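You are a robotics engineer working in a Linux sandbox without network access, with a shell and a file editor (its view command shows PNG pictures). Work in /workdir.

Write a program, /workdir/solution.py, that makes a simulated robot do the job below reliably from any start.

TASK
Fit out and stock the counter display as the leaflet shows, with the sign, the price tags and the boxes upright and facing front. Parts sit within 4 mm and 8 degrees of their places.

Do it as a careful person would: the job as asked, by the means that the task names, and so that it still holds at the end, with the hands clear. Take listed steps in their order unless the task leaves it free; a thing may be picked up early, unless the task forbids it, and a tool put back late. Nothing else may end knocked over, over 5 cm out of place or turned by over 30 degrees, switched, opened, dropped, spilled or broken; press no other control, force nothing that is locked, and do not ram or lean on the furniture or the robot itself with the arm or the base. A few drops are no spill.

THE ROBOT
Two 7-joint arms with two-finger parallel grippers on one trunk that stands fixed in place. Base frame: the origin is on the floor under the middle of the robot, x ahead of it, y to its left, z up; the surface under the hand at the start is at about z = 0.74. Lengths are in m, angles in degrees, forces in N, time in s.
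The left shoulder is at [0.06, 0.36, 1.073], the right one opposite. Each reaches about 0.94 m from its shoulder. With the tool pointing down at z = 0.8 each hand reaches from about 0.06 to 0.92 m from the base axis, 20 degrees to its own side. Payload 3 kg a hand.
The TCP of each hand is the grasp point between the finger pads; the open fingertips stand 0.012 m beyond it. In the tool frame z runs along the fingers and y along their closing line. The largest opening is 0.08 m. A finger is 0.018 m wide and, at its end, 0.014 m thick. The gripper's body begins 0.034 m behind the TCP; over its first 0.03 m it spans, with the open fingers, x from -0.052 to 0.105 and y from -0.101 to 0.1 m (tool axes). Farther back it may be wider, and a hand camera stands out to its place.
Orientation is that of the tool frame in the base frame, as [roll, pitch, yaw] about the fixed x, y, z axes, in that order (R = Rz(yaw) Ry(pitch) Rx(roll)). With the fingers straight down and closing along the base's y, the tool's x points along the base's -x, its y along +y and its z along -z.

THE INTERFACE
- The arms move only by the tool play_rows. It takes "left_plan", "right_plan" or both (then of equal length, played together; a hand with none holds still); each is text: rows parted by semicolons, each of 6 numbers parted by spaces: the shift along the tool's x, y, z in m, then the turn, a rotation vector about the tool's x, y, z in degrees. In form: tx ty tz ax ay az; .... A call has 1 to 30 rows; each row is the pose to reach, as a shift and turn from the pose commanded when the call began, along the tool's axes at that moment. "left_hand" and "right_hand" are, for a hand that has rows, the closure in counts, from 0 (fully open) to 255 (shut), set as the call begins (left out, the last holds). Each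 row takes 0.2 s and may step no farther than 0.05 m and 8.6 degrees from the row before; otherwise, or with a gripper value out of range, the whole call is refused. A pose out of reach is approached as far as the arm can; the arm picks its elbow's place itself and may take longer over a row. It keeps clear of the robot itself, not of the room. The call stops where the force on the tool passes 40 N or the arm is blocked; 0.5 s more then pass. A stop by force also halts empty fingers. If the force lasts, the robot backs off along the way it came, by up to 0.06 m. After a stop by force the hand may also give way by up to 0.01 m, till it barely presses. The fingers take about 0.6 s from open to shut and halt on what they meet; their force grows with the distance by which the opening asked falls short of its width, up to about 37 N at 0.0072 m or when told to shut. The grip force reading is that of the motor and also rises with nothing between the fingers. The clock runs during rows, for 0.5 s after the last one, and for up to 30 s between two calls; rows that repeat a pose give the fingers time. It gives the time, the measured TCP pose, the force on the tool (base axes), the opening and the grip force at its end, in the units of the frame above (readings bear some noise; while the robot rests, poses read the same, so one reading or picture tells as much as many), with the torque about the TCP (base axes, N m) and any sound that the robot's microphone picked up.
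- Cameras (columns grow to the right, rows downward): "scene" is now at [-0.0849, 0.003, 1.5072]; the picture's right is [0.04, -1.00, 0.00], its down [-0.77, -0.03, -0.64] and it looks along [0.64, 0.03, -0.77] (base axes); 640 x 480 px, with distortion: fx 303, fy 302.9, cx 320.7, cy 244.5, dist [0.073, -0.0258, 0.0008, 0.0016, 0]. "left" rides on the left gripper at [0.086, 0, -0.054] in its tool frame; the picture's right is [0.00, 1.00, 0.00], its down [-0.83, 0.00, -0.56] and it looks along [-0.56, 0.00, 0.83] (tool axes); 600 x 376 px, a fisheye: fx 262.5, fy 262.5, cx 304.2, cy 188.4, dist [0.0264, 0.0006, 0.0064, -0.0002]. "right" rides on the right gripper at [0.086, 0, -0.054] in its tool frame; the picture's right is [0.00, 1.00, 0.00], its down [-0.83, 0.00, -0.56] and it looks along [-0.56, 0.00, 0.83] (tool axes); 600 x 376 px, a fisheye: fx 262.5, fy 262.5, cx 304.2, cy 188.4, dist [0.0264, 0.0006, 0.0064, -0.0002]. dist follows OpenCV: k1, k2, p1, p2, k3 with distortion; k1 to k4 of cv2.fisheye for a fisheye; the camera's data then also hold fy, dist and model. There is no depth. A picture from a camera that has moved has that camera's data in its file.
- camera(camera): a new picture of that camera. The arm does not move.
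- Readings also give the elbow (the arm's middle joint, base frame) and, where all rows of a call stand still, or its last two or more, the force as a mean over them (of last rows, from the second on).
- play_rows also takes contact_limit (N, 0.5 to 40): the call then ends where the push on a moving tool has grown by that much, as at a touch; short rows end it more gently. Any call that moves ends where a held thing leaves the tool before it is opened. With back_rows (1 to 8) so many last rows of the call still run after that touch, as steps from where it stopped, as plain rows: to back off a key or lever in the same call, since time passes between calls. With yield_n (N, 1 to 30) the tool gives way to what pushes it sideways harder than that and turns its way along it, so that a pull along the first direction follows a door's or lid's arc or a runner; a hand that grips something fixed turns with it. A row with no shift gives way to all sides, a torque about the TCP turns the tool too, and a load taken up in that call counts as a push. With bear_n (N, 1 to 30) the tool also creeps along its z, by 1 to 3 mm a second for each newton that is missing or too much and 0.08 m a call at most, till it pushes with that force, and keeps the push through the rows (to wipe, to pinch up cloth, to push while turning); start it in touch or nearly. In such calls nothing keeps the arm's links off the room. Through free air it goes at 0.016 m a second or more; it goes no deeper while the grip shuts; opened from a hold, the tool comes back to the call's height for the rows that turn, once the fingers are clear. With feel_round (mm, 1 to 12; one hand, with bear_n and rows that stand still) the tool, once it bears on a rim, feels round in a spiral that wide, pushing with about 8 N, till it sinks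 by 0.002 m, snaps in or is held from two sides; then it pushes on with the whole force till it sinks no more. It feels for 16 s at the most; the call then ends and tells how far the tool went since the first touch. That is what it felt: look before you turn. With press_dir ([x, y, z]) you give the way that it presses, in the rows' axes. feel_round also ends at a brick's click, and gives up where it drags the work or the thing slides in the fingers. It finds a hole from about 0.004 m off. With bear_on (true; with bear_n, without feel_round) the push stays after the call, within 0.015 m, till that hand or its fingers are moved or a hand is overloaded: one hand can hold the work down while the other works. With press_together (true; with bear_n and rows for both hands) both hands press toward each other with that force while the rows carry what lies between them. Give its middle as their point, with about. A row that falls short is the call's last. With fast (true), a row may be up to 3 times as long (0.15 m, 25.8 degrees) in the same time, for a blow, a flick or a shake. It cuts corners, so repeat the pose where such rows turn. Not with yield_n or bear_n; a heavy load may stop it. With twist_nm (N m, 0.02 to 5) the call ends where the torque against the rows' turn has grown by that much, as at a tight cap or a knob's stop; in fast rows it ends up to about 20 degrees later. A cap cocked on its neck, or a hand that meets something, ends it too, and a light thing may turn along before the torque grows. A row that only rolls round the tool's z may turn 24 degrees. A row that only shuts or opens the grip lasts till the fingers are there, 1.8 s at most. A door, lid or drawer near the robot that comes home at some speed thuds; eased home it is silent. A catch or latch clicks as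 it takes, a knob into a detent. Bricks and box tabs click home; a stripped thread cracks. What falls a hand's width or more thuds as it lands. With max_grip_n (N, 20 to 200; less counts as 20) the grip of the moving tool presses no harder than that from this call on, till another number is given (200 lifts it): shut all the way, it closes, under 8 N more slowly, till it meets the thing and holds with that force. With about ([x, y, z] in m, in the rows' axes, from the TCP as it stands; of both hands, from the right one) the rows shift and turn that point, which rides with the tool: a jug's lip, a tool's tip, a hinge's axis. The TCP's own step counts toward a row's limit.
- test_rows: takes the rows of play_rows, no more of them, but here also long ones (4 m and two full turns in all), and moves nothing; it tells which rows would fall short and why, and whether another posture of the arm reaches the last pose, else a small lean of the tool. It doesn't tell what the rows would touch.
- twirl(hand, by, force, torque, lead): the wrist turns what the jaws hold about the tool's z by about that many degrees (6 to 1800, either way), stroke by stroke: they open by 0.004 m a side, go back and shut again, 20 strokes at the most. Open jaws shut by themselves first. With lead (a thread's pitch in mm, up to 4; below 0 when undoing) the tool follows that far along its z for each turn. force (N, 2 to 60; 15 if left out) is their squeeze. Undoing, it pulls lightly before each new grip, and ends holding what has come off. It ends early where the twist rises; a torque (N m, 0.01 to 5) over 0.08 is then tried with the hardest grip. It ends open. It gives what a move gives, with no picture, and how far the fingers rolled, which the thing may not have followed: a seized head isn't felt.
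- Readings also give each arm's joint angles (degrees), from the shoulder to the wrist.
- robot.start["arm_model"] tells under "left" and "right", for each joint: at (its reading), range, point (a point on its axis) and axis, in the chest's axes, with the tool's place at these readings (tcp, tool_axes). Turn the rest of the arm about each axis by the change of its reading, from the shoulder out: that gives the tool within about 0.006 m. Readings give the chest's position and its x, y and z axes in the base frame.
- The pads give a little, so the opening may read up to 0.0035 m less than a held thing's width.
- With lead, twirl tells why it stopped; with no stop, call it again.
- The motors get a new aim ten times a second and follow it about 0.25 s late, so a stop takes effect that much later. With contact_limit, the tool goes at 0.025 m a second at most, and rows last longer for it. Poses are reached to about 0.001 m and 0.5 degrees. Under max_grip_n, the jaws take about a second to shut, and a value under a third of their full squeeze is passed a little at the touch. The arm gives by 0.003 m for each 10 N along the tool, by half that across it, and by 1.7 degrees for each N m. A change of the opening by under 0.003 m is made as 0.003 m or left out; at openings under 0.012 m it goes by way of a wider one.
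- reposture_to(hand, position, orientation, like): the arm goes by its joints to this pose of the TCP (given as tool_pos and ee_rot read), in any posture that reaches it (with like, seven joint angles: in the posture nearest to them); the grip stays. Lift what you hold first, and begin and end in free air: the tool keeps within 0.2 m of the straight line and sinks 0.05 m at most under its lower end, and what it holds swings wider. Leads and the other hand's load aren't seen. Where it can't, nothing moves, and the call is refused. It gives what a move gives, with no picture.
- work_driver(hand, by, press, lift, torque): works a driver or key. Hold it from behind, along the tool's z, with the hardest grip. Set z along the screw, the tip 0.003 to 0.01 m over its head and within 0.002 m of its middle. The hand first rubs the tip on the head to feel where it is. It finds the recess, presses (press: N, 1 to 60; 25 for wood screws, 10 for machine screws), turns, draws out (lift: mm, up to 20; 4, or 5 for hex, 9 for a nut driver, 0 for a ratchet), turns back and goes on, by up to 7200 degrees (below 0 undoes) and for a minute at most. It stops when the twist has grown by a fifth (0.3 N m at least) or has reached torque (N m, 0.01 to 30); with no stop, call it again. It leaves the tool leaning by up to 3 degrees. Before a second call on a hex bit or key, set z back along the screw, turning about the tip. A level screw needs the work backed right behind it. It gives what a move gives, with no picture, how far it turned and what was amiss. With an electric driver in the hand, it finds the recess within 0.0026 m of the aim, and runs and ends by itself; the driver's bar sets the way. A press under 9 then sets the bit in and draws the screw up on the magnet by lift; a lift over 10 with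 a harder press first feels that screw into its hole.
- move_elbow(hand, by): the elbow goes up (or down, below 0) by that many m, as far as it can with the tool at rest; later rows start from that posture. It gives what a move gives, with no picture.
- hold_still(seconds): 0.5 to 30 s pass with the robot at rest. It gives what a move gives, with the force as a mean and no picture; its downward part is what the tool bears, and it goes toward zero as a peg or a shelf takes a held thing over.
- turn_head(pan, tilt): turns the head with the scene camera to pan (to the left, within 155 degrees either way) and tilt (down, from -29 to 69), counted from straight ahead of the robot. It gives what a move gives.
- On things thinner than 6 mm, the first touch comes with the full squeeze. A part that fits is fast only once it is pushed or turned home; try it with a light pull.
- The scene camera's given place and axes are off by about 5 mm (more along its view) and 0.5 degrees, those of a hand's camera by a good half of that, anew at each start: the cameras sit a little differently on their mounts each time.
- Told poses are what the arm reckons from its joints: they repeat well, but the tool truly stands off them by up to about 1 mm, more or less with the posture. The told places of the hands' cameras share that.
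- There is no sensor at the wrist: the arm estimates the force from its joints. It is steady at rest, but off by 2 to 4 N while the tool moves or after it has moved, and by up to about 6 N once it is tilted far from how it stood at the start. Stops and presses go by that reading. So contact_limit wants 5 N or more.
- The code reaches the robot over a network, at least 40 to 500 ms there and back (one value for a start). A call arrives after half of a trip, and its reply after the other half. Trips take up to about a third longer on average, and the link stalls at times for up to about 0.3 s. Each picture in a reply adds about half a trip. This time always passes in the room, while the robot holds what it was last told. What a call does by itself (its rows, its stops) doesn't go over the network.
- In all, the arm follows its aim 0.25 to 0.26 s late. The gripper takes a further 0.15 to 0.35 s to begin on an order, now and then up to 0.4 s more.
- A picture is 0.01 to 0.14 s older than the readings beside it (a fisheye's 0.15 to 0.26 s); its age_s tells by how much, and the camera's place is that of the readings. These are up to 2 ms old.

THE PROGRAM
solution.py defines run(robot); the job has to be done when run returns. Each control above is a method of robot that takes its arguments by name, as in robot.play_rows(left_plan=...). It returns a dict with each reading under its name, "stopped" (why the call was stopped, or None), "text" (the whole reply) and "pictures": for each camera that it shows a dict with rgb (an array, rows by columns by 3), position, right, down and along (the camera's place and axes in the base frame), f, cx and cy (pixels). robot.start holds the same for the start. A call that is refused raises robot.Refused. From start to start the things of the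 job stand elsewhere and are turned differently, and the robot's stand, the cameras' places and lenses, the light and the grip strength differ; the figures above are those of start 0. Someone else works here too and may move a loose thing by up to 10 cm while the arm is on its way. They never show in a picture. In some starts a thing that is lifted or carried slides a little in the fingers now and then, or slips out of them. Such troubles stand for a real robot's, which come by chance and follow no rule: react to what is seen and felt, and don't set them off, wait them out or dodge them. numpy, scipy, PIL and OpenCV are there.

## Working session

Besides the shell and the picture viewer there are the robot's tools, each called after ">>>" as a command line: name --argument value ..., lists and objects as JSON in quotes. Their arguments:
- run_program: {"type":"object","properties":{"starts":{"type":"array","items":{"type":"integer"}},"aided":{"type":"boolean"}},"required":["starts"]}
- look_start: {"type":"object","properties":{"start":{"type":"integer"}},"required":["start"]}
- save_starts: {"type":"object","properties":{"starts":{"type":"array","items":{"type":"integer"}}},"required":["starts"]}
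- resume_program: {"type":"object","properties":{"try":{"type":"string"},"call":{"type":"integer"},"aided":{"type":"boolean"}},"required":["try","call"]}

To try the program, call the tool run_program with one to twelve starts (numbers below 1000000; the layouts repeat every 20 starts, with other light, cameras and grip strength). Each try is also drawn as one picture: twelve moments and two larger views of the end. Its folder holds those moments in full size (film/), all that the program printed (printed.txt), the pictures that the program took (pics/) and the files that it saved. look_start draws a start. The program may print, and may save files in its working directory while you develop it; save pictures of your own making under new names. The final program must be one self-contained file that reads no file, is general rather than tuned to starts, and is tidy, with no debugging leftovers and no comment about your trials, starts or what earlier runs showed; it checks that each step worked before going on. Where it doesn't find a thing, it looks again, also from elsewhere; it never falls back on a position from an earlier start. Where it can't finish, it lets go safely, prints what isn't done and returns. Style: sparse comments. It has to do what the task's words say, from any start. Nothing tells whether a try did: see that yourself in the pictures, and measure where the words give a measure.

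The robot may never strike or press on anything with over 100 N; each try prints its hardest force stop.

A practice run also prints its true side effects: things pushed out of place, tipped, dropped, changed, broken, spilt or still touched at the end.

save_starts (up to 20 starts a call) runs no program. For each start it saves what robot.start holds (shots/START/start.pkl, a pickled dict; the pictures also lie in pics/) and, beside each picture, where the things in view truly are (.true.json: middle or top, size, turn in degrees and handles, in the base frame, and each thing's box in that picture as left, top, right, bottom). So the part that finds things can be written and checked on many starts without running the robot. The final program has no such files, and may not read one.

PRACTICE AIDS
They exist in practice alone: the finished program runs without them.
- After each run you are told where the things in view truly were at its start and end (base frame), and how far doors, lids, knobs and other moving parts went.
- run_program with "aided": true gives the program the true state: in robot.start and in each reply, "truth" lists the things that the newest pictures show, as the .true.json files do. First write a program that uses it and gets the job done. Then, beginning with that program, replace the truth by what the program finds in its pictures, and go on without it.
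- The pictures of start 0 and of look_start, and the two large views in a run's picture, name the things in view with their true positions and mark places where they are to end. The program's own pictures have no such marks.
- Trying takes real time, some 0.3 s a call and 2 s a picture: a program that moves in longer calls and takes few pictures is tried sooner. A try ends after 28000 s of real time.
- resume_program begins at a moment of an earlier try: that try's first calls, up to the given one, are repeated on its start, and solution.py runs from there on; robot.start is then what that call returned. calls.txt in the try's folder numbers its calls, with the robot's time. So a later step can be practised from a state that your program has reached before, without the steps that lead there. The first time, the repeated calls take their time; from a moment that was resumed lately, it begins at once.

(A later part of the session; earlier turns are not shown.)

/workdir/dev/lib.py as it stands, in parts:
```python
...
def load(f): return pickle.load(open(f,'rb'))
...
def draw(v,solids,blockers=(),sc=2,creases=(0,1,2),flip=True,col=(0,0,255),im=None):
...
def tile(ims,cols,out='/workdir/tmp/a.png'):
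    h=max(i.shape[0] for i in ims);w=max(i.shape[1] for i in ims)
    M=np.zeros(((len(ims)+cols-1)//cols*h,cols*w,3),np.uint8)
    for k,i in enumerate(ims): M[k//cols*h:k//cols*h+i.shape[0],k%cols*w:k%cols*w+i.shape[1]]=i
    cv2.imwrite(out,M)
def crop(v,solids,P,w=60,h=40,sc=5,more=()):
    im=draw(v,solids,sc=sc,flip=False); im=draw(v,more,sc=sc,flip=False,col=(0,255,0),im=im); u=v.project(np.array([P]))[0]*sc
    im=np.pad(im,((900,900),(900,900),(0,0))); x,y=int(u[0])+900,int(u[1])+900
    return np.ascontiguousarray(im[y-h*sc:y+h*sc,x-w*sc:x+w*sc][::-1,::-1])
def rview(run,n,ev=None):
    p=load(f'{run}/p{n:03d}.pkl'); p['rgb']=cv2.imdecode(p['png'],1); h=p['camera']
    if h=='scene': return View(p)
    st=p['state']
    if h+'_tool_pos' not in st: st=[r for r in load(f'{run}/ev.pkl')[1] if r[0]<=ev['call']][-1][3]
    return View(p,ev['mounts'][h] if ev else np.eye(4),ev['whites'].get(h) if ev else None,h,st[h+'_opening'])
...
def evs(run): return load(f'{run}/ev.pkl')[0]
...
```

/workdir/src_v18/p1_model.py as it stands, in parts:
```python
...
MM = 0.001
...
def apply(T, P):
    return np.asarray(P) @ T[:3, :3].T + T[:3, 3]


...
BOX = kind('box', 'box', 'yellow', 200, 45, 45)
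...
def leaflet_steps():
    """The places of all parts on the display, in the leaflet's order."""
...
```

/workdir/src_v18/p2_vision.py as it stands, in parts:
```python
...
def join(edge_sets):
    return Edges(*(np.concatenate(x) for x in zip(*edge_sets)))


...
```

```bash
cd /workdir; python3 dev/anom.py '029_*' | grep -v ' scan ' | cut -c1-170 | head -120
```

```text
== 029_start100
sign: l c1.1 s-22 cam-1 ln0 rl0 rel[0 0] t=212
  down p29 #138 short7.3 F[-3.6 -0.4 2.3] stopped in row 11 (left hand): q[34 27 -15 100 8 54 18]
  down p29 #139 short5.8 F[-10.7 1.7 11.8]  q[34 27 -15 100 8 53 18]
box, back: l c3.1 s-38 cam-1 ln0 rl0 rel[0 0] t=562
  down p60 #306 short5.7 F[-0.3 2.2 1.8] stopped in row 21 (left hand): q[-1 25 31 123 -22 38 47]
box, front: l c4.1 s-34 cam-1 ln0 rl0 rel[0 22] t=620
  post p67 #340 sup0.36 [1.1 0.6 0.2 -0.0 -0.3 2.4] e0.57 true[-1.9 1.2 3.1] y-3 t6
  again p68 #342 sup0.86 [0.1 3.0 3.1 -5.7 -0.2 -0.0] e0.97 true[-1.0 -1.2 0.1] y-1 t6
  note p68 #342 MISPLACED [0.1 3.0 3.1 -5.7 -0.2 -0.0]
  post p69 #344 sup0.92 [0.0 0.0 0.1 -0.0 -0.1 -0.1] e0.97 true[-1.0 -1.3 0.0] y-1 t6
  note p69 #344 SETBACK no hand can take it there
  post p70 #346 sup0.92 [0.0 0.0 0.0 -0.0 -0.0 -0.0] e0.95 true[-1.0 -1.3 -0.0] y-1 t6
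  note p70 #346 MISPLACED [0.1 3.1 3.3 -5.7 -0.3 -0.1]
  post p71 #348 sup0.97 [-0.3 -0.3 0.0 0.0 0.0 -0.0] e0.97 true[-0.7 -1.1 -0.1] y-0 t6
  note p71 #348 SETBACK no hand can take it there
  post p72 #350 sup0.94 [0.3 -0.1 0.1 -0.0 -0.0 0.0] e0.97 true[-1.1 -1.0 -0.1] y-0 t6
  note p72 #350 MISPLACED [0.1 2.8 3.4 -5.7 -0.3 -0.1]
  post p73 #352 sup0.94 [-0.3 -0.1 0.0 -0.0 -0.0 -0.0] e0.95 true[-0.7 -0.9 -0.2] y-0 t6
  note p73 #352 SETBACK no hand can take it there
  post p74 #354 sup0.92 [0.4 0.1 0.0 -0.0 0.1 0.0] e0.95 true[-1.1 -1.1 -0.2] y-0 t6
  note p74 #354 MISPLACED [0.2 2.8 3.5 -5.7 -0.3 -0.1]
  post p75 #356 sup0.92 [-0.2 0.1 0.0 0.0 0.0 0.0] e0.97 true[-0.9 -1.2 -0.2] y-0 t6
  note p75 #356 SETBACK no hand can take it there
  post p76 #358 sup0.93 [0.1 -0.0 0.0 -0.0 -0.1 -0.0] e0.97 true[-1.0 -1.1 -0.2] y-0 t6
  note p76 #358 MISPLACED [0.1 2.9 3.5 -5.7 -0.4 -0.1]
  post p77 #360 sup0.94 [-0.1 -0.2 -0.0 -0.0 0.1 0.0] e0.95 true[-0.9 -0.9 -0.2] y-1 t6
  note p77 #360 SETBACK no hand can take it there
  post p78 #362 sup0.94 [-0.0 0.1 0.0 -0.0 0.0 0.0] e0.97 true[-0.9 -1.0 -0.2] y-1 t6
  note p78 #362 MISPLACED [-0.0 2.7 3.5 -5.7 -0.3 -0.0]
  post p79 #364 sup0.93 [0.0 0.1 0.0 -0.0 -0.0 0.0] e0.95 true[-0.9 -1.1 -0.3] y-1 t6
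  note p79 #364 SETBACK no hand can take it there
  post p80 #366 sup0.94 [-0.2 -0.1 0.0 -0.0 0.0 -0.0] e0.95 true[-0.8 -1.0 -0.3] y-1 t6
  note p80 #366 MISPLACED [-0.1 2.7 3.6 -5.7 -0.3 -0.1]
  post p81 #368 sup0.94 [0.0 0.0 0.0 0.0 -0.0 -0.0] e0.97 true[-0.8 -1.0 -0.3] y-1 t6
  note p81 #368 SETBACK no hand can take it there
FINAL 8 unseen; box, front [1.7 1.0 3.3]; sign [2.0 -0.3 1.2]
== 029_start101
white tag: l c0.9 s-1 cam-1 ln0 rl0 rel[0 -0] t=395
  down p49 #231 short15.2 F[-2.0 0.2 -0.4] stopped in row 7 (left hand):  q[12 19 13 144 -14 17 -57]
silver roll, front: l c3.8 s-49 cam-1 ln0 rl3 rel[-9 9] t=1115
  post p122 #586 sup0.46 [0.5 -0.4 0.1 -0.0 -0.3 0.9] e0.97 true[0.3 0.8 0.3] y-0 t30
silver roll, top: l c8.3 s-79 cam-1 ln-6 rl13 rel[-7 10] t=1242
  pre p130 #621 sup0.24 [-0.1 3.2 -0.0 -0.0 -0.0 -1.8] e0.03
  again p131 #623 sup0.19 [2.0 2.9 0.1 -0.0 0.0 -1.7] e0.05
silver roll, top: l c3.5 s-25 cam-1 ln-1 rl16 rel[-6 8] t=1298
FINAL 2 unseen; sign [1.4 -0.7 1.2]; silver roll, back [1.4 1.2 0.4]
== 029_start102
yellow tag: l c0.9 s2 cam-1 ln0 rl0 rel[0 0] t=272
  down p35 #166 short17.3 F[-2.6 -1.4 1.1] stopped in row 5 (left hand):  q[27 22 -18 125 13 34 -92]
white tag: l c1.7 s2 cam-1 ln0 rl0 rel[-0 0] t=395
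  down p47 #237 short15.8 F[-1.6 -1.4 1.3] stopped in row 6 (left hand):  q[12 14 -1 152 3 13 -83]
red tag: r c4.2 s4 cam+1 ln-0 rl0 rel[0 0] t=460
  down p54 #276 short16.3 F[0.1 -0.3 0.9] stopped in row 6 (right hand): q[34 32 11 120 -12 29 -34]
  down p54 #277 short16.7 F[-1.6 0.0 2.7] stopped in row 5 (right hand): q[34 32 11 119 -12 30 -33]
silver roll, back: l c10.9 s-64 cam-1 ln1 rl29 rel[-11 11] t=1048
  slide p115 #565 m0.77 [-0.7 -0.5 3.1]
silver roll, top: l c3.6 s-25 cam-1 ln1 rl14 rel[-8 8] t=1248
  near p130 #641 sup0.87 [-3.2 -0.0 -0.1 0.0 -0.0 -0.0] e0.29 true[3.1 -0.5 0.4] y-0 t75
  near p132 #650 sup0.82 [-3.3 -0.2 -0.1 0.0 -0.0 -0.0] e0.17 true[3.3 -0.4 0.4] y-0 t75
FINAL 2 unseen; silver roll, back [-1.5 1.2 0.4]; top box, front [-1.6 -0.9 0.3]
== 029_start103
red tag: r c1.3 s1 cam+1 ln-0 rl0 rel[0 0] t=460
  note p51 #262 CARRY stopped in row 12 (right hand): the held thing left the tool
  post p52 #268 sup0.49 [0.9 -0.1 -0.0 0.0 -0.0 0.1] e0.10 true[-11.4 25.0 -2.6] y1 t108
  again p53 #270 sup0.29 [1.4 -0.1 -0.0 0.0 -0.0 0.2] e0.14 true[-11.9 25.0 -2.6] y1 t108
  note p56 #280 SETBACK it is not where it was put
  post p57 #286 sup1.00 [0.6 0.7 0.1 -0.0 -0.1 0.4] e1.00 true[-0.2 0.4 1.5] y0 t108 th-107 n107
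  note p57 #286 SETBACK no hand can take it there
  post p58 #288 sup1.00 [-0.7 -0.3 0.1 -0.0 0.1 -0.0] e1.00 true[0.5 0.2 1.3] y1 t108 th-107 n107
  note p58 #288 SETBACK no hand can take it there
  post p59 #290 sup1.00 [-0.1 0.1 0.1 -0.0 0.1 -0.0] e1.00 true[0.5 0.2 1.4] y1 t108 th-107 n107
  note p59 #290 SETBACK no hand can take it there
  post p60 #292 sup1.00 [0.3 -0.1 0.1 -0.0 0.0 0.1] e1.00 true[0.3 0.0 1.3] y1 t108 th-107 n107
  note p60 #292 SETBACK no hand can take it there
  post p61 #294 sup1.00 [-0.4 0.5 0.1 -0.0 0.0 -0.0] e1.00 true[0.7 0.1 1.8] y1 t108 th-107 n107
  note p61 #294 SETBACK no hand can take it there
  post p62 #296 sup1.00 [0.0 -0.3 0.1 -0.0 0.0 -0.0] e1.00 true[0.7 -0.1 1.5] y1 t108 th-107 n107
  note p62 #296 SETBACK no hand can take it there
FINAL 10 unseen; red tag [-11.1 24.2 -2.6]; sign [0.7 -2.3 1.2]
== 029_start104
white tag: l c1.0 s4 cam-1 ln0 rl0 rel[-0 0] t=403
  down p47 #235 short13.9 F[-0.9 0.6 -0.6] stopped in row 6 (left hand):  q[40 15 -10 151 11 14 -70]
red tag: r c4.1 s7 cam+1 ln-0 rl0 rel[-0 0] t=471
  gripped p52 #267 op2.7 F[-0.6 -0.3 1.1] true[-1.4 0.3 -3.3] y0 t0 d[0.0 0.0 0.0 -0.0 -0.0 0.0]
  down p54 #280 short20.2 F[0.1 -1.3 2.3] stopped in row 4 (right hand): q[-0 25 34 139 -35 23 -26]
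  down p54 #281 short17.5 F[-0.4 -1.3 2.1] stopped in row 5 (right hand): q[-0 25 34 138 -35 24 -26]
  down p55 #291 short14.4 F[-1.2 -1.2 2.2] stopped in row 3 (right hand): q[-1 26 33 140 -35 19 -28]
silver roll, top: l c3.9 s-24 cam-1 ln-0 rl13 rel[-7 7] t=1322
  near p130 #650 sup0.68 [3.0 -0.0 -0.0 -0.0 0.0 -0.0] e0.14 true[-3.1 -0.7 0.2] y0 t45
  near p132 #659 sup0.67 [1.8 0.1 -0.0 -0.0 0.0 -0.1] e0.02 true[-1.8 -0.8 0.1] y0 t45
FINAL 2 unseen; box, back [2.2 -0.8 -0.0]; red tag [-0.5 -1.1 -0.9]
== 029_start105
yellow tag: l c1.1 s-1 cam-1 ln0 rl0 rel[-0 0] t=292
  down p35 #168 short16.3 F[0.1 0.1 0.5] stopped in row 6 (left hand):  q[31 21 -10 126 7 33 -75]
  post p36 #174 sup0.94 [-1.2 -2.4 -0.1 -0.0 0.1 0.1] e0.90 true[0.4 1.0 0.2] y0 t3
green tag: r c1.1 s1 cam+1 ln-0 rl0 rel[-0 0] t=352
  down p41 #204 short17.3 F[-0.4 0.4 -0.9] stopped in row 6 (right hand): q[38 26 -8 117 6 37 -62]
white tag: l c1.0 s1 cam-1 ln0 rl0 rel[0 0] t=424
  down p47 #241 short14.7 F[1.1 2.0 0.5] stopped in row 6 (left hand):  q[31 15 -3 151 6 14 -68]
  down p47 #242 short7.1 F[-0.1 0.7 -1.4] stopped in row 7 (left hand):  q[30 16 -2 151 5 12 -68]
  shown p48 #246 sup0.68 [-2.8 0.0 -0.0 -0.0 -11.6 -0.0] e0.48 true[0.3 -0.2 1.8] y0 t11 th-0 n39
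  watch p50 #250 op2.7 F[1.3 -1.3 -0.5] true[-0.1 0.2 1.9] y-0 t0 d[0.2 -0.0 0.0 -0.0 -11.6 -0.2]
  watch p51 #256 op2.7 F[1.4 -0.5 -1.1] true[-0.2 -0.2 1.9] y0 t0 d[0.3 -0.0 0.0 -0.0 -11.6 -0.2]
  down p51 #260 short13.5 F[-1.4 -0.3 -1.8] stopped in row 7 (left hand):  q[29 16 -1 147 -25 24 -40]
silver roll, back: l c9.6 s-68 cam-1 ln-1 rl33 rel[-9 10] t=1145
  note p120 #593 MISPLACED [-3.4 -0.1 0.7 0.0 0.1 -0.0]
  note p121 #595 SETBACK no hand can take it there
  note p122 #597 MISPLACED [-3.4 0.8 0.7 0.0 0.0 0.1]
  note p123 #599 SETBACK no hand can take it there
silver roll, top: l c3.6 s-25 cam-1 ln1 rl15 rel[-7 7] t=1437
FINAL 2 unseen; top box, front [2.3 7.5 0.3]; silver roll, back [-3.6 0.5 0.4]
== 029_start106
top box, front: l c5.0 s-89 cam-1 ln1 rl0 rel[0 19] t=673
  near p76 #372 sup0.79 [-4.1 -0.2 -0.4 0.0 -0.0 0.5] e0.97 true[3.3 -0.3 0.3] y-1 t0
  near p78 #381 sup0.77 [-4.5 0.2 -0.4 0.0 -0.0 0.5] e0.97 true[3.7 -0.6 0.4] y-1 t0
red roll, top: r c2.4 s22 cam+1 ln-2 rl11 rel[0 7] t=1234
  sight p131 #640 sup0.34/203 [1.7 -0.8 -0.0 0.1]
silver roll, top: l c4.0 s-25 cam-1 ln0 rl15 rel[-5 8] t=1290
FINAL 2 unseen; box, front [-2.8 -1.8 0.3]; silver roll, front [-2.8 -1.7 0.4]
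```

```bash
cd /workdir; python3 dev/anom.py '029_start1[01][0-9]' | grep -v ' scan ' | cut -c1-150 | sed -n '/029_start107/,$p' | head -70; echo; sed -n '/^top box, back/,/^green roll, front/p' runs/029_start105/log.txt | cut -c1-150
```

```text
== 029_start107
red tag: r c4.6 s-18 cam+1 ln25 rl0 rel[0 0] t=565
  down p58 #305 short16.6 F[0.8 -0.7 1.3] stopped in row 7 (right hand): q[20 74 11 47 -30 39 -141]
  down p58 #306 short16.3 F[-0.9 -1.0 3.0] stopped in row 6 (right hand): q[20 73 11 47 -30 39 -141]
  down p59 #314 short5.9 F[0.6 0.2 -1.4]  q[22 85 14 24 -26 55 -149]
box, back: l c3.1 s-38 cam-1 ln-0 rl0 rel[0 0] t=644
  down p65 #346 short6.2 F[-0.1 2.2 0.1] stopped in row 21 (left hand): q[14 18 -1 129 0 33 16]
  shown p66 #350 sup1.00 [-2.1 0.0 -0.3 0.0 -0.1 0.0] e1.00 true[1.6 -0.0 0.2] y0 t0
  down p68 #358 short5.1 F[-1.8 2.2 -0.4] stopped in row 21 (left hand): q[13 18 0 129 -0 33 16]
box, front: l c4.1 s-32 cam-1 ln1 rl0 rel[0 22] t=734
  note p76 #393 MISPLACED [0.9 3.4 0.6 -0.0 -0.2 -0.3]
  note p77 #395 SETBACK no hand can take it there
  note p78 #397 MISPLACED [0.6 3.6 0.6 -0.0 -0.4 -0.4]
  note p79 #399 SETBACK no hand can take it there
silver roll, top: l c3.5 s28 cam+1 ln-0 rl15 rel[-6 6] t=1751
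  sight p159 #783 sup0.39/133 [-1.6 1.7 0.1 0.2]
FINAL 2 unseen; box, front [1.3 2.6 0.1]; sign [2.1 -0.3 1.0]
== 029_start108
top box, front: l c3.6 s-26 cam-1 ln0 rl0 rel[0 22] t=690
  sight p78 #374 sup0.35/179 [0.4 -2.6 0.1 -0.0]
silver roll, top: l c3.3 s-31 cam-1 ln0 rl14 rel[-6 6] t=1391
FINAL 2 unseen; sign [1.3 -0.6 1.2]; yellow tag [-0.8 -1.2 0.2]
== 029_start109
white tag: l c0.9 s2 cam-1 ln0 rl0 rel[0 -0] t=427
  down p47 #233 short15.9 F[-0.6 0.1 2.6] stopped in row 5 (left hand):  q[30 18 -10 146 10 16 -78]
silver roll, top: l c3.4 s-26 cam-1 ln0 rl17 rel[-4 9] t=1329
FINAL 2 unseen; top box, front [-1.6 -1.2 0.3]; white tag [0.7 -1.5 -0.6]
== 029_start110
sign: l c1.3 s-31 cam-1 ln0 rl0 rel[-0 0] t=216
  watch p29 #123 op2.7 F[1.2 0.2 -3.3] true[4.3 -2.8 -0.7] y1 t0 d[-2.6 2.1 -0.1 1.4 0.2 -0.5]
  down p29 #130 short6.2 F[0.1 -1.8 -0.9] stopped in row 4 (left hand):  q[25 50 -0 55 0 76 -68]
  down p29 #131 short31.8 F[0.2 -0.2 -1.9] stopped in row 5 (left hand):  q[25 50 -0 55 0 76 -68]
  down p29 #132 short31.6 F[0.5 0.3 -1.4] stopped in row 7 (left hand):  q[25 50 -0 56 -0 75 -68]
  shown p30 #137 sup1.00 [2.5 -0.0 -0.2 -0.0 -0.9 0.0] e1.00 true[1.0 -3.5 1.0] y0 t1 th1 n147
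  watch p32 #141 op2.7 F[1.2 -2.3 -1.6] true[7.6 -0.0 0.1] y1 t1 d[-5.0 -0.1 -0.5 0.4 -0.4 -0.5]
green tag: r c1.0 s1 cam+1 ln-0 rl0 rel[0 0] t=390
  post p46 #225 sup0.87 [-1.3 -0.1 -0.1 -0.0 -0.0 -0.1] e0.77 true[3.2 0.7 0.2] y-0 t0
red tag: l c2.2 s2 cam-1 ln-7 rl0 rel[0 0] t=523
  down p57 #282 short17.7 F[-1.4 -1.3 0.3] stopped in row 7 (left hand):  q[34 36 15 111 -22 42 -29]
  down p57 #283 short17.3 F[-0.1 -1.1 1.7] stopped in row 6 (left hand):  q[33 36 16 111 -22 41 -29]
silver roll, back: l c8.9 s-70 cam-1 ln1 rl33 rel[-9 9] t=1136
  down p120 #577 short5.3 F[3.0 -0.5 0.0] stopped in row 21 (left hand): q[3 27 8 126 -133 8 47]
silver roll, top: l c3.6 s-25 cam-1 ln0 rl15 rel[-4 7] t=1341
FINAL 2 unseen; silver roll, back [-3.6 0.3 0.4]; top box, back [-1.8 -1.0 0.3]
== 029_start111
yellow tag: l c1.1 s-1 cam-1 ln0 rl0 rel[0 0] t=319
  down p35 #165 short16.2 F[-2.6 -1.9 0.9] stopped in row 6 (left hand):  q[20 26 -5 118 4 36 -79]
red tag: r c1.9 s5 cam+1 ln-0 rl0 rel[0 0] t=543
  down p53 #272 short16.2 F[-1.7 0.4 1.7] stopped in row 6 (right hand): q[41 27 -2 127 2 26 -51]
silver roll, top: l c3.5 s27 cam+1 ln8 rl15 rel[-6 9] t=1434
FINAL 2 unseen; silver roll, top [2.1 -0.3 -0.6]; top box, back [0.1 2.0 0.3]

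top box, back: l c1.6 s-31 cam-1 ln0 rl0 rel[0 0] t=706
  pre p71 #358 sup0.97 [0.4 0.2 -0.1 -0.0 -0.0 -0.0] e0.91 true[0.3 0.1 -0.2] y0 t0
  near p72 #364 sup0.80 [0.4 0.2 -0.3 -0.0 -0.0 0.1] e0.67 true[-0.1 -0.1 0.1] y0 t0
  gripped p73 #370 op44.9 F[0.9 0.2 -0.4] true[0.3 -0.8 -0.3] y0 t0 d[-0.0 -0.0 -0.0 0.0 0.0 0.0]
  slide p74 #372 m0.96 [0.0 0.0 0.0]
  watch p74 #372 op44.9 F[0.7 0.2 -4.9] true[-0.5 -0.9 0.4] y0 t0 d[-0.0 -0.0 -0.0 0.0 0.0 0.0]
  slide p75 #375 m0.92 [-0.0 0.1 -0.0]
  watch p75 #375 op44.9 F[0.3 0.9 -3.3] true[0.2 -0.2 -0.5] y0 t0 d[-0.0 -0.0 -0.0 0.0 0.0 0.0]
  sight p75 #375 sup0.56/335 [0.6 2.0 -0.1 0.0]
  down p75 #379 short1.2 F[-1.1 1.3 -0.1] stopped in row 22 (left hand): q[3 30 13 104 -8 47 -71]
  post p76 #384 sup0.99 [0.1 0.8 -0.0 -0.0 -0.4 -0.0] e0.94 true[-0.2 -0.5 0.3] y0 t0
top box, front: l c5.1 s-89 cam-1 ln7 rl0 rel[0 22] t=761
  pre p77 #386 sup0.91 [0.6 0.4 -0.2 0.0 0.3 -0.3] e0.95 true[-0.4 -0.2 -0.0] y0 t0
  near p78 #392 sup0.91 [-0.1 0.2 -0.3 0.0 -0.0 0.5] e1.00 true[-0.3 -0.4 0.2] y-0 t0
  gripped p79 #398 op44.9 F[0.1 1.8 -2.7] true[-0.3 -0.3 -0.1] y0 t0 d[0.0 0.0 0.0 -0.0 -0.0 0.0]
  slide p80 #400 m0.99 [0.0 0.0 0.0]
  watch p80 #400 op44.9 F[0.0 0.4 -4.9] true[-0.2 -0.3 0.8] y0 t0 d[0.0 0.0 0.0 -0.0 -0.0 0.0]
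  slide p81 #403 m0.99 [0.0 0.0 0.0]
  watch p81 #403 op44.9 F[0.1 -0.5 -2.1] true[0.0 -0.2 -0.3] y1 t0 d[0.0 0.0 0.0 -0.0 -0.0 0.0]
  sight p81 #403 sup0.62/364 [0.6 0.4 -0.1 -0.2]
  down p81 #405 short0.7 F[0.8 0.9 -1.5]  q[7 15 3 122 9 43 -88]
  post p82 #410 sup0.97 [0.3 0.2 -0.1 -0.0 -0.1 0.4] e0.89 true[-0.0 -0.4 0.3] y-0 t0
green roll, back: r c1.6 s34 cam+1 ln-4 rl1 rel[-0 0] t=816
  pre p83 #413 sup0.97 [-0.9 0.3 -0.2 0.0 -0.1 0.1] e1.00 
  near p84 #419 sup0.91 [0.3 0.2 -0.4 -0.0 -0.0 0.0] e0.89 
  gripped p85 #425 op43.3 F[-0.8 1.8 -0.8]  d[-0.0 -0.0 -0.0 0.0 0.0 -0.0]
  slide p86 #427 m0.93 [0.0 0.0 0.0]
  watch p86 #427 op43.3 F[-0.8 0.5 -0.4]  d[-0.0 -0.0 -0.0 0.0 0.0 -0.0]
  slide p87 #430 m0.80 [-0.0 0.1 0.0]
  watch p87 #430 op43.3 F[-0.4 0.6 -1.0]  d[-0.0 -0.0 -0.0 0.0 0.0 -0.0]
  sight p87 #430 sup0.55/390 [-1.4 -0.4 -0.6 -0.0]
  down p87 #434 short0.7 F[-0.6 -0.8 2.9]  q[-5 42 31 99 -25 44 -52]
   #438 reposture_to right [28.4, 17.9, 0.1, 104.1, -0.2, 58.0, -60.7]
  post p88 #440 sup0.73 [0.1 0.0 -0.1 -0.0 0.1 -0.2] e1.00 
green roll, front: r c3.5 s47 cam+1 ln-1 rl-2 rel[-7 7] t=880
```

```bash
cd /workdir; sed -n '/^box, back/,/MISPL/p' runs/029_start100/log.txt | cut -c1-150; sed -n '/^red tag/,/SETB/p' runs/029_start103/log.txt | cut -c1-150; python3 - <<'EOF'
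exec(open('/workdir/dev/lib.py').read())
ims=[]
for run,pics in (('runs/029_start100',(66,67,68)),('runs/029_start103',(51,52,57))):
    E=evs(run)
    for n in pics:
        e=[e for e in E if e['pic']>=n][0]; v=rview(run,n,e); ims.append(draw(v,[],sc=1))
tile(ims,3)
EOF
```

```text
box, back: l c3.1 s-38 cam-1 ln0 rl0 rel[0 0] t=562
  pre p56 #288 sup0.91 [0.2 -0.1 -0.2 0.0 0.1 -0.2] e0.98 true[-1.3 -0.4 -0.1] y0 t0
  near p57 #291 sup0.97 [-0.1 -0.2 -0.1 0.0 -0.0 0.3] e0.89 true[-1.2 -0.1 0.0] y-0 t0
  gripped p58 #297 op44.9 F[1.0 1.4 -0.5] true[-1.4 -0.4 -0.0] y0 t0 d[0.0 0.0 -0.0 -0.0 -0.0 -0.0]
  slide p59 #299 m0.98 [0.0 0.0 0.0]
  watch p59 #299 op44.9 F[-1.1 1.3 -2.0] true[-0.7 -0.0 0.4] y0 t0 d[0.0 0.0 -0.0 -0.0 -0.0 -0.0]
  slide p60 #302 m0.97 [-0.1 0.0 -0.0]
  watch p60 #302 op44.9 F[-0.5 2.2 0.6] true[-1.3 -0.8 0.2] y0 t0 d[0.0 0.0 -0.0 -0.0 -0.0 -0.0]
  sight p60 #302 sup0.54/365 [-0.1 2.3 -0.3 -0.3]
  down p60 #306 short5.7 F[-0.3 2.2 1.8] stopped in row 21 (left hand): q[-1 25 31 123 -22 38 47]
   #310 reposture_to left [35.0, 23.2, 0.6, 98.3, -0.3, 58.5, 37.4]
  post p61 #312 sup0.99 [-0.2 2.0 0.2 -0.0 -0.5 -0.2] e0.95 true[-1.0 -1.7 0.0] y-0 t0
box, front: l c4.1 s-34 cam-1 ln0 rl0 rel[0 22] t=620
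  pre p62 #314 sup0.95 [0.4 -0.5 -0.0 0.0 -0.1 -0.1] e1.00 true[-0.3 -0.1 -0.3] y-1 t0
  near p63 #320 sup0.95 [0.3 -0.2 -0.1 0.0 0.0 -0.1] e0.97 true[-0.5 0.1 -0.2] y-0 t0
  gripped p64 #326 op44.9 F[0.5 0.3 0.9] true[-0.2 -0.6 -0.2] y-1 t0 d[0.0 -0.0 0.0 0.0 -0.0 -0.0]
  slide p65 #328 m0.97 [0.0 0.0 0.0]
  watch p65 #328 op44.9 F[0.9 1.4 -2.2] true[-0.7 -0.4 -0.2] y-1 t0 d[0.0 -0.0 0.0 0.0 -0.0 -0.0]
  slide p66 #331 m0.95 [-0.1 0.0 -0.0]
  watch p66 #331 op44.9 F[-1.5 1.2 -1.3] true[-1.6 -0.4 0.5] y-1 t0 d[0.0 -0.0 0.0 0.0 -0.0 -0.0]
  sight p66 #331 sup0.50/325 [0.6 0.9 -0.1 -0.3]
  down p66 #335 short0.5 F[-1.4 0.4 0.5]  q[30 24 5 116 -4 40 39]
  post p67 #340 sup0.36 [1.1 0.6 0.2 -0.0 -0.3 2.4] e0.57 true[-1.9 1.2 3.1] y-3 t6
  again p68 #342 sup0.86 [0.1 3.0 3.1 -5.7 -0.2 -0.0] e0.97 true[-1.0 -1.2 0.1] y-1 t6
  note p68 #342 MISPLACED [0.1 3.0 3.1 -5.7 -0.2 -0.0]
red tag: r c1.3 s1 cam+1 ln-0 rl0 rel[0 0] t=460
   #247 reposture_to right [55.5, 40.8, 1.4, 84.0, -1.2, 55.1, -28.3]
  pre p49 #248 sup1.00 [-0.8 -0.9 -0.1 -0.0 -0.2 0.8] e1.00 true[0.8 1.0 0.1] y-1 t0
  near p50 #254 sup0.98 [0.2 0.1 -0.0 -0.0 -0.0 -0.4] e1.00 true[0.6 0.9 0.1] y-0 t0
  gripped p51 #260 op2.6 F[1.1 -0.1 0.1] true[0.9 1.1 0.1] y0 t0 d[0.0 -0.0 0.0 0.0 0.0 -0.0]
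   #262 STOP stopped in row 12 (right hand): the held thing left the tool; the commanded pose is now the measured one
  note p51 #262 CARRY stopped in row 12 (right hand): the held thing left the tool; the commanded pose is now the measured one
   #263 hold_still right [35.3, 21.3, -0.9, 123.4, 0.4, 35.3, -55.9]
  note p51 #265 SETBACK stopped in row 12 (right hand): the held thing left the tool; the commanded pose is now the measured one
```

View /workdir/tmp/a.png

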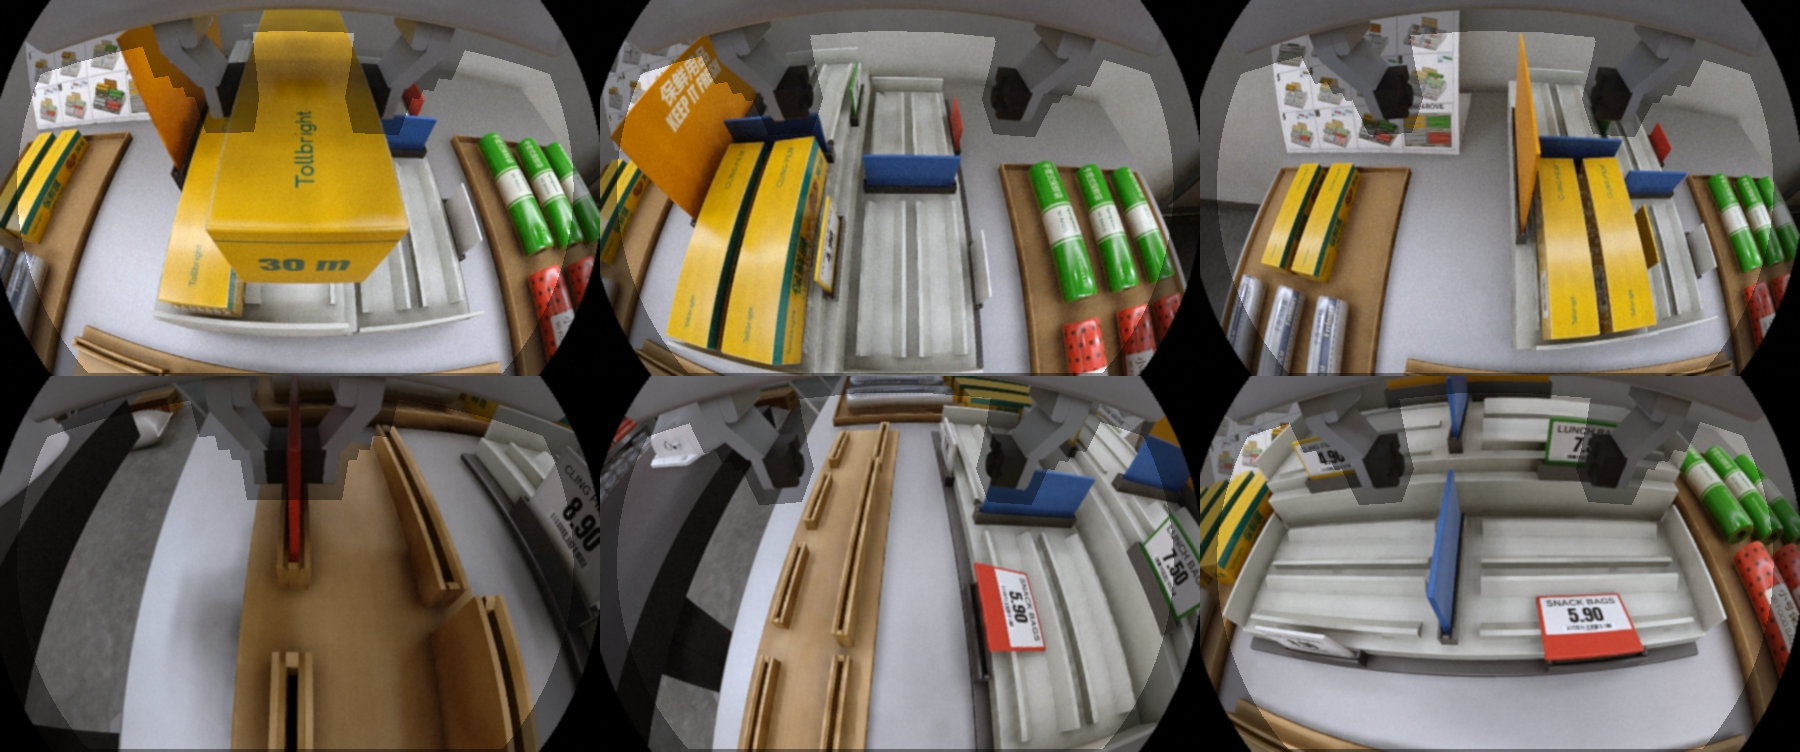

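```bash
cd /workdir; for r in runs/024_* runs/029_*; do echo -n "${r#runs/} "; awk '/^(top )?box, (back|front)/{n=$0; sub(/:.*/,"",n); s=$0; sub(/.* s/,"s",s); sub(/ cam.*/,"",s); printf "| %s ", s; f=1} /^green/{f=0} f&&/^  down/{printf "%s ", $4} f&&/^  post/{t=$0; sub(/.*\[[^t]*true/,"",t); printf "%s ", $6} END{print ""}' $r/log.txt; done | cut -c1-200; python3 - <<'EOF'
exec(open('/workdir/dev/lib.py').read())
run='runs/029_start100'; E=evs(run); ims=[]
for n in (2,3,4,36,37):
    e=[e for e in E if e['pic']>=n][0]; v=rview(run,n,e)
    ims.append(crop(v,[],apply(e['display'],(-0.15,0.075,0.085)),w=90,h=60,sc=4))
tile(ims,3)
EOF
```

```text
024_start83 
024_start84 | s-38 short0.7 0.1 | s-31 short0.7 0.4 | s-31 short1.6 0.8 | s-27 short0.9 -1.6 
024_start85 | s-45 short0.9 0.1 | s-31 short0.9 0.9 | s-30 short1.0 0.2 | s-80 short0.3 0.4 
024_start86 | s-40 short0.9 1.1 | s-31 short0.5 0.5 | s-31 short1.0 0.8 | s-88 short0.9 0.6 
024_start89 | s-38 short1.5 0.6 | s-32 short0.8 0.1 | s-32 short0.9 0.3 | s-88 short0.3 0.4 
024_start90 | s-38 short1.4 0.9 | s-32 short0.6 0.7 | s-31 short1.6 1.1 | s-26 short1.0 0.9 
024_start91 | s-39 short1.4 1.0 | s-32 short0.4 0.6 | s-32 short1.0 0.8 | s-83 short0.4 0.9 
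024_start92 | s-47 short0.9 0.7 | s-31 short0.4 0.5 | s-32 short1.0 0.9 | s-26 short0.8 0.2 
024_start93 | s-39 short1.1 0.4 | s-33 | s-32 short0.8 0.4 | s-34 short0.7 1.0 | s-84 short0.8 1.3 
024_start94 | s-39 short0.9 0.1 | s-32 short0.6 0.5 | s-33 short1.4 1.3 | s-84 short0.3 -0.3 
024_start98 | s-46 short1.1 -0.1 | s-32 short0.9 -0.7 | s-31 short1.1 0.8 | s-27 short0.7 1.3 
024_start99 | s-38 short0.8 0.2 | s-31 | s-30 short1.4 0.7 | s-30 short0.7 0.9 | s-72 short0.4 0.9 
029_start100 | s-38 short5.7 2.0 | s-34 short0.5 0.6 0.0 0.0 -0.3 -0.1 -0.1 0.1 0.1 -0.0 -0.2 0.1 0.1 -0.1 0.0 
029_start101 | s-38 short1.1 0.8 | s-31 short1.4 1.5 | s-31 short1.0 0.2 | s-76 short0.6 1.2 
029_start102 | s-38 short0.8 0.6 | s-31 short0.7 1.2 | s-31 short0.7 0.1 | s-72 short0.9 0.6 
029_start103 
029_start104 | s-39 short1.2 0.5 | s-32 short0.2 0.3 | s-32 short1.0 1.1 | s-27 short0.4 1.2 
029_start105 | s-38 short1.9 1.4 | s-31 short0.5 0.5 | s-31 short1.2 0.8 | s-89 short0.7 0.2 
029_start106 | s-39 short1.4 1.0 | s-31 short0.8 0.6 | s-31 short1.0 1.1 | s-89 short0.6 1.4 
029_start107 | s-38 short6.2 short5.1 0.2 | s-32 short0.7 3.6 0.1 0.2 -0.2 -0.0 | s-31 short0.8 0.8 | s-26 short0.2 0.4 
029_start108 | s-39 short1.2 0.5 | s-33 short0.6 0.7 | s-31 short1.1 1.3 | s-26 short0.6 1.2 
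029_start109 | s-38 short1.1 0.6 | s-32 short0.2 0.3 | s-31 short0.9 0.2 | s-81 short0.4 -0.6 
029_start110 | s-38 short1.5 0.8 | s-32 short0.9 -0.4 | s-31 short1.3 0.4 | s-28 short0.6 2.8 
029_start111 | s-47 short1.1 0.4 | s-33 short0.4 -0.5 | s-32 short1.0 1.1 | s-89 short1.1 2.7 
```

View /workdir/tmp/a.png

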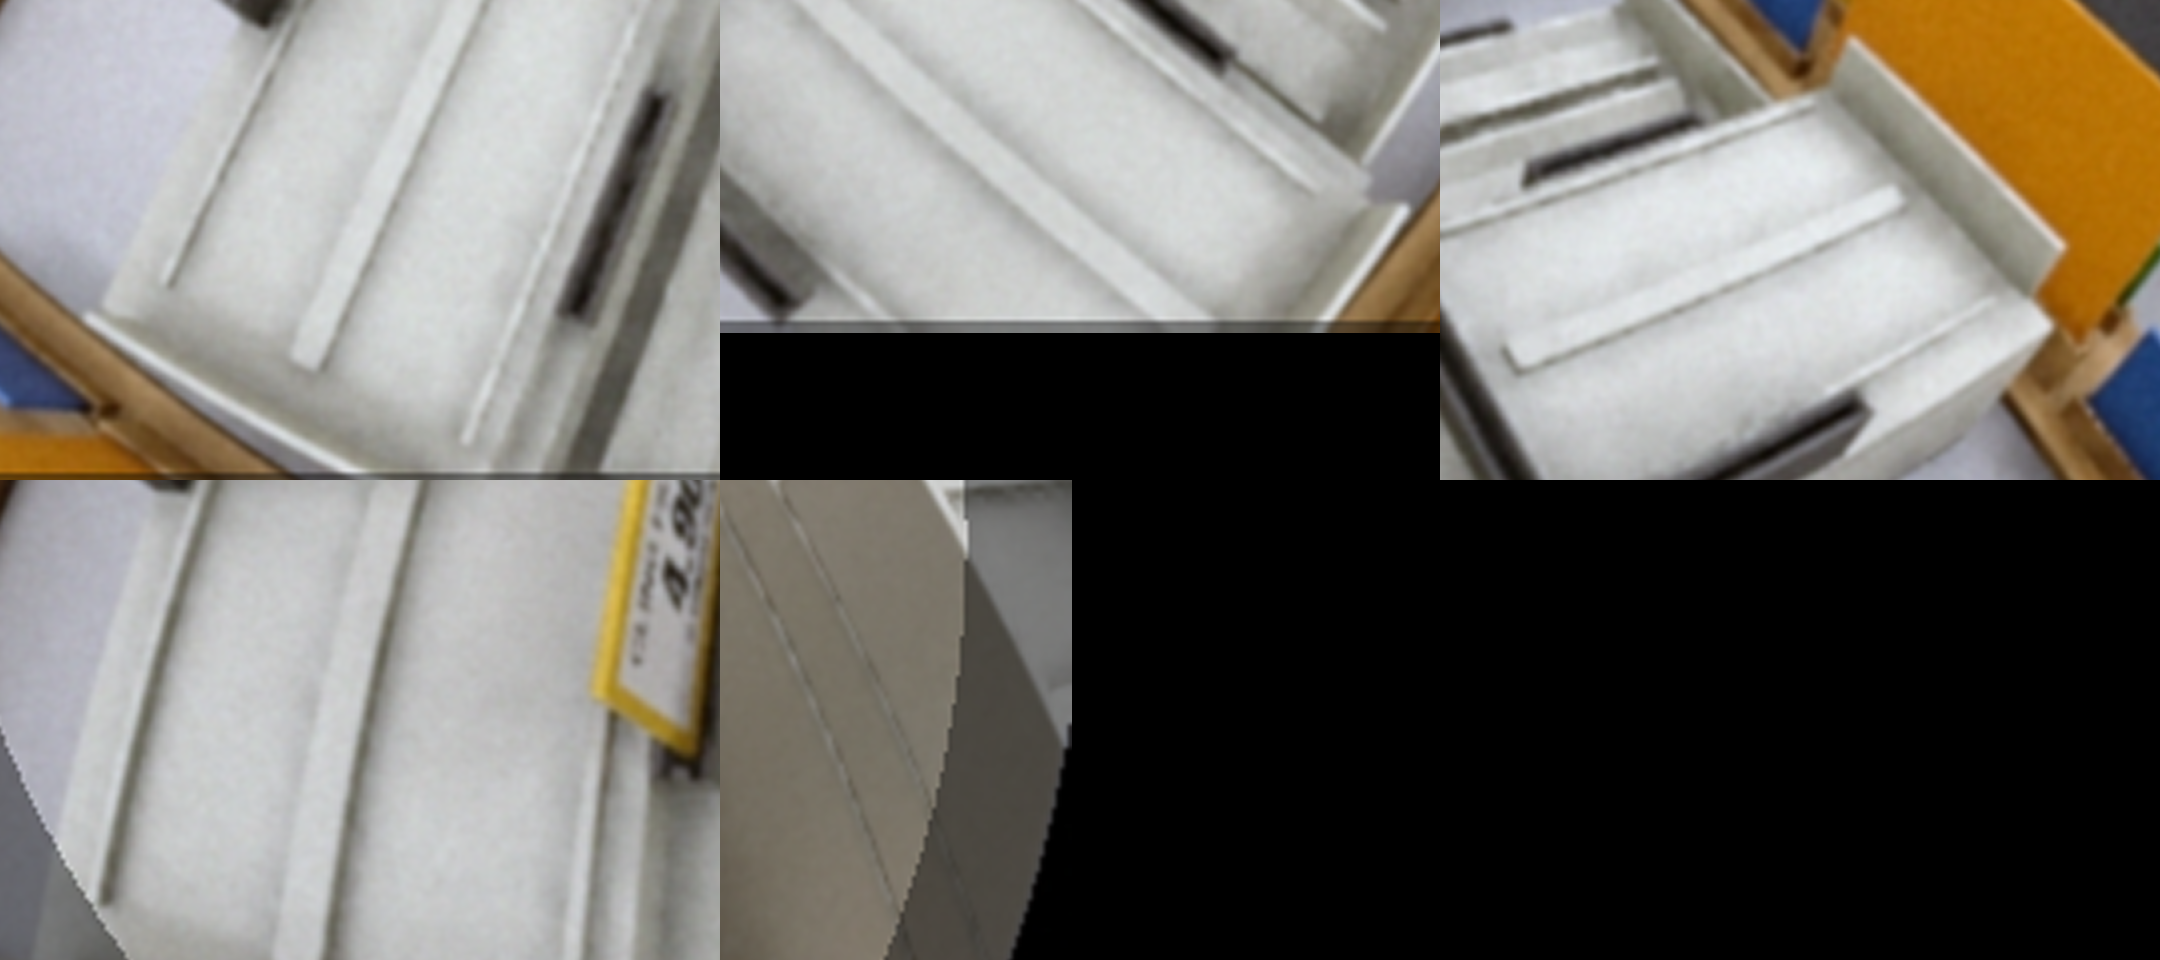

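```bash
cd /workdir; cat > tmp/t52.py <<'EOF'
exec(open('/workdir/dev/lib.py').read())
# when do placed boxes / the display move
for run in sorted(glob.glob('runs/02[49]_*')):
    E,R=load(run+'/ev.pkl'); D=E[-1]['display']; seats=[p for p in leaflet_steps() if p.kind==BOX]; last={}; place=''; out=[]; d0=None
    for e in E:
        if e['what']=='grasp': place=e['place']
        for t in e['truth'] or []:
            if t['name']=='counter display':
                if d0 is not None and t['centre']!=d0: out.append('D%s@%s/%s'%(((np.array(t['centre'])-d0)/MM).round()[:2].astype(int),place,e['what']))
                d0=t['centre']
            if t['name']!='mini cling film box': continue
            for s in seats:
                d=apply(inv(D@s.pose),t['centre'])/MM
                if norm(d)<12 and place!=s.name:
                    if s.name in last and norm(d-last[s.name])>1.6: out.append('%s %s->%s @%s/%s#%d'%(s.name,last[s.name][:2].round(1),d[:2].round(1),place,e['what'],e['call']))
                    last[s.name]=d
                elif norm(d)<12 and e['what'] in('post','again'): last[s.name]=d
    print(run[5:],'; '.join(out))
EOF
python3 tmp/t52.py; sed -n '/^silver roll, back/,/^red roll, top/p' runs/029_start105/log.txt | cut -c1-130 | grep -v slide | head -30
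```

```text
024_start83 
024_start84 
024_start85 
024_start86 top box, back [-0.3 -1.5]->[-0.3  0.5] @top box, front/open#384
024_start89 D[-1  1]@red roll, back/post
024_start90 
024_start91 
024_start92 box, back [1.  0.5]->[1.1 2.5] @top box, front/open#389; D[-1  1]@red roll, back/post
024_start93 
024_start94 
024_start98 box, back [-1.   0.5]->[-1.2  3.5] @box, front/open#346
024_start99 
029_start100 D[0 1]@white tag/open; D[-1  0]@white tag/post
029_start101 top box, back [ 0.3 -0.7]->[0.2 1.3] @top box, front/open#374
029_start102 
029_start103 
029_start104 D[0 1]@white tag/post
029_start105 D[0 1]@white tag/post; top box, front [ 0.3 -0.2]->[2.1 8.8] @silver roll, back/slide#581
029_start106 D[-1 -1]@silver roll, back/post; top box, front [-0.5  1.9]->[-0.5 -0.1] @silver roll, back/post#593; box, front [-0.5  0.9]->[-0.5 -1.1] @silver roll, back/post#593; top box, back [0.1 1.4]->[ 0.1 -0.6] @silver roll, back/post#593; box, back [0.1 1.4]->[ 0.1 -0.6] @silver roll, back/post#593
029_start107 D[-1  0]@white tag/open
029_start108 
029_start109 
029_start110 
029_start111 top box, back [-0.6  1.6]->[-0.6  3.6] @top box, front/open#389
silver roll, back: l c9.6 s-68 cam-1 ln-1 rl33 rel[-9 10] t=1145
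   #563 reposture_to left [1.3, -4.4, -7.7, 144.4, -2.6, 54.5, -184.4]
  pre p113 #564 sup0.84 [-2.2 1.6 0.0 -0.0 0.1 -0.0] e0.32 true[0.0 0.1 0.2] y-0 t75
  again p114 #566 sup0.89 [-2.8 1.6 0.1 -0.0 0.0 -0.0] e0.54 true[0.6 0.1 0.1] y-0 t75
  near p115 #572 sup0.93 [0.5 0.3 -0.0 0.0 0.0 0.1] e0.50 true[0.1 -0.3 0.2] y-0 t75
  gripped p116 #576 op45.6 F[-0.1 0.7 -2.2] true[0.7 -1.1 0.2] y-0 t75 d[-0.0 0.0 0.0 0.0 -0.0 0.0]
  watch p117 #578 op45.9 F[0.0 0.4 -4.9] true[8.3 0.2 -29.7] y-0 t76 d[-0.0 0.0 0.0 0.0 -0.0 0.0]
  watch p118 #581 op45.6 F[0.2 1.3 -3.3] true[4.9 -13.7 -22.3] y11 t110 d[-0.0 0.0 0.0 0.0 -0.0 0.0]
  sight p118 #581 sup0.65/554 [-0.0 2.0 0.1 0.1]
  down p118 #585 short4.3 F[2.9 0.7 -4.6] stopped in row 22 (left hand): q[-114 -39 130 152 -23 -33 -37]
   #589 reposture_to left [21.7, -4.4, 3.5, 144.5, 0.6, 40.1, -66.0]
  post p119 #591 sup0.88 [-3.4 0.3 0.2 0.0 -0.2 -0.1] e0.85 true[-0.5 -0.5 0.2] y0 t92
  again p120 #593 sup0.91 [-3.4 -0.1 0.7 0.0 0.1 -0.0] e0.86 true[-0.4 -0.1 -0.4] y0 t92
  note p120 #593 MISPLACED [-3.4 -0.1 0.7 0.0 0.1 -0.0]
  post p121 #595 sup0.86 [0.1 0.6 -0.0 0.0 -0.0 0.1] e0.71 true[-0.5 -0.7 -0.4] y0 t92
  note p121 #595 SETBACK no hand can take it there
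  post p122 #597 sup0.90 [-0.1 0.3 0.0 0.0 -0.0 0.0] e0.71 true[-0.4 -1.0 -0.4] y0 t92
  note p122 #597 MISPLACED [-3.4 0.8 0.7 0.0 0.0 0.1]
  post p123 #599 sup0.88 [0.0 0.0 -0.0 0.0 -0.0 0.0] e0.68 true[-0.5 -1.0 -0.3] y0 t92
  note p123 #599 SETBACK no hand can take it there
  post p124 #601 sup0.91 [0.0 -0.2 -0.0 -0.0 -0.0 0.0] e0.73 true[-0.5 -0.8 -0.3] y0 t92
silver roll, front: l c4.0 s-50 cam-1 ln0 rl9 rel[-6 7] t=1314
   #603 reposture_to left [-28.2, -8.5, -3.9, 151.2, -1.2, 37.2, -31.6]
  pre p125 #604 sup0.99 [-1.3 0.4 0.0 -0.0 -0.1 -0.1] e1.00 true[-0.3 -0.3 0.2] y-0 t90
  near p126 #610 sup0.90 [0.2 0.2 -0.0 -0.0 0.0 0.0] e0.91 true[-0.5 -0.5 0.2] y-0 t90
  gripped p127 #616 op45.6 F[-0.4 0.0 -1.5] true[-0.3 0.1 0.2] y-0 t90 d[0.0 0.0 0.0 -0.0 0.0 -0.0]
  watch p128 #618 op45.6 F[-1.2 0.7 -3.8] true[0.1 -0.5 -0.7] y-0 t90 d[0.0 0.0 0.0 -0.0 0.0 -0.0]
  watch p129 #621 op45.6 F[0.0 0.8 -2.6] true[0.7 -0.3 -1.2] y0 t81 d[0.0 0.0 0.0 -0.0 0.0 -0.0]
  sight p129 #621 sup0.52/315 [-0.2 0.8 -0.2 -0.0]
  down p129 #625 short0.8 F[1.6 0.4 -0.6]  q[8 16 5 151 -36 5 -42]
```

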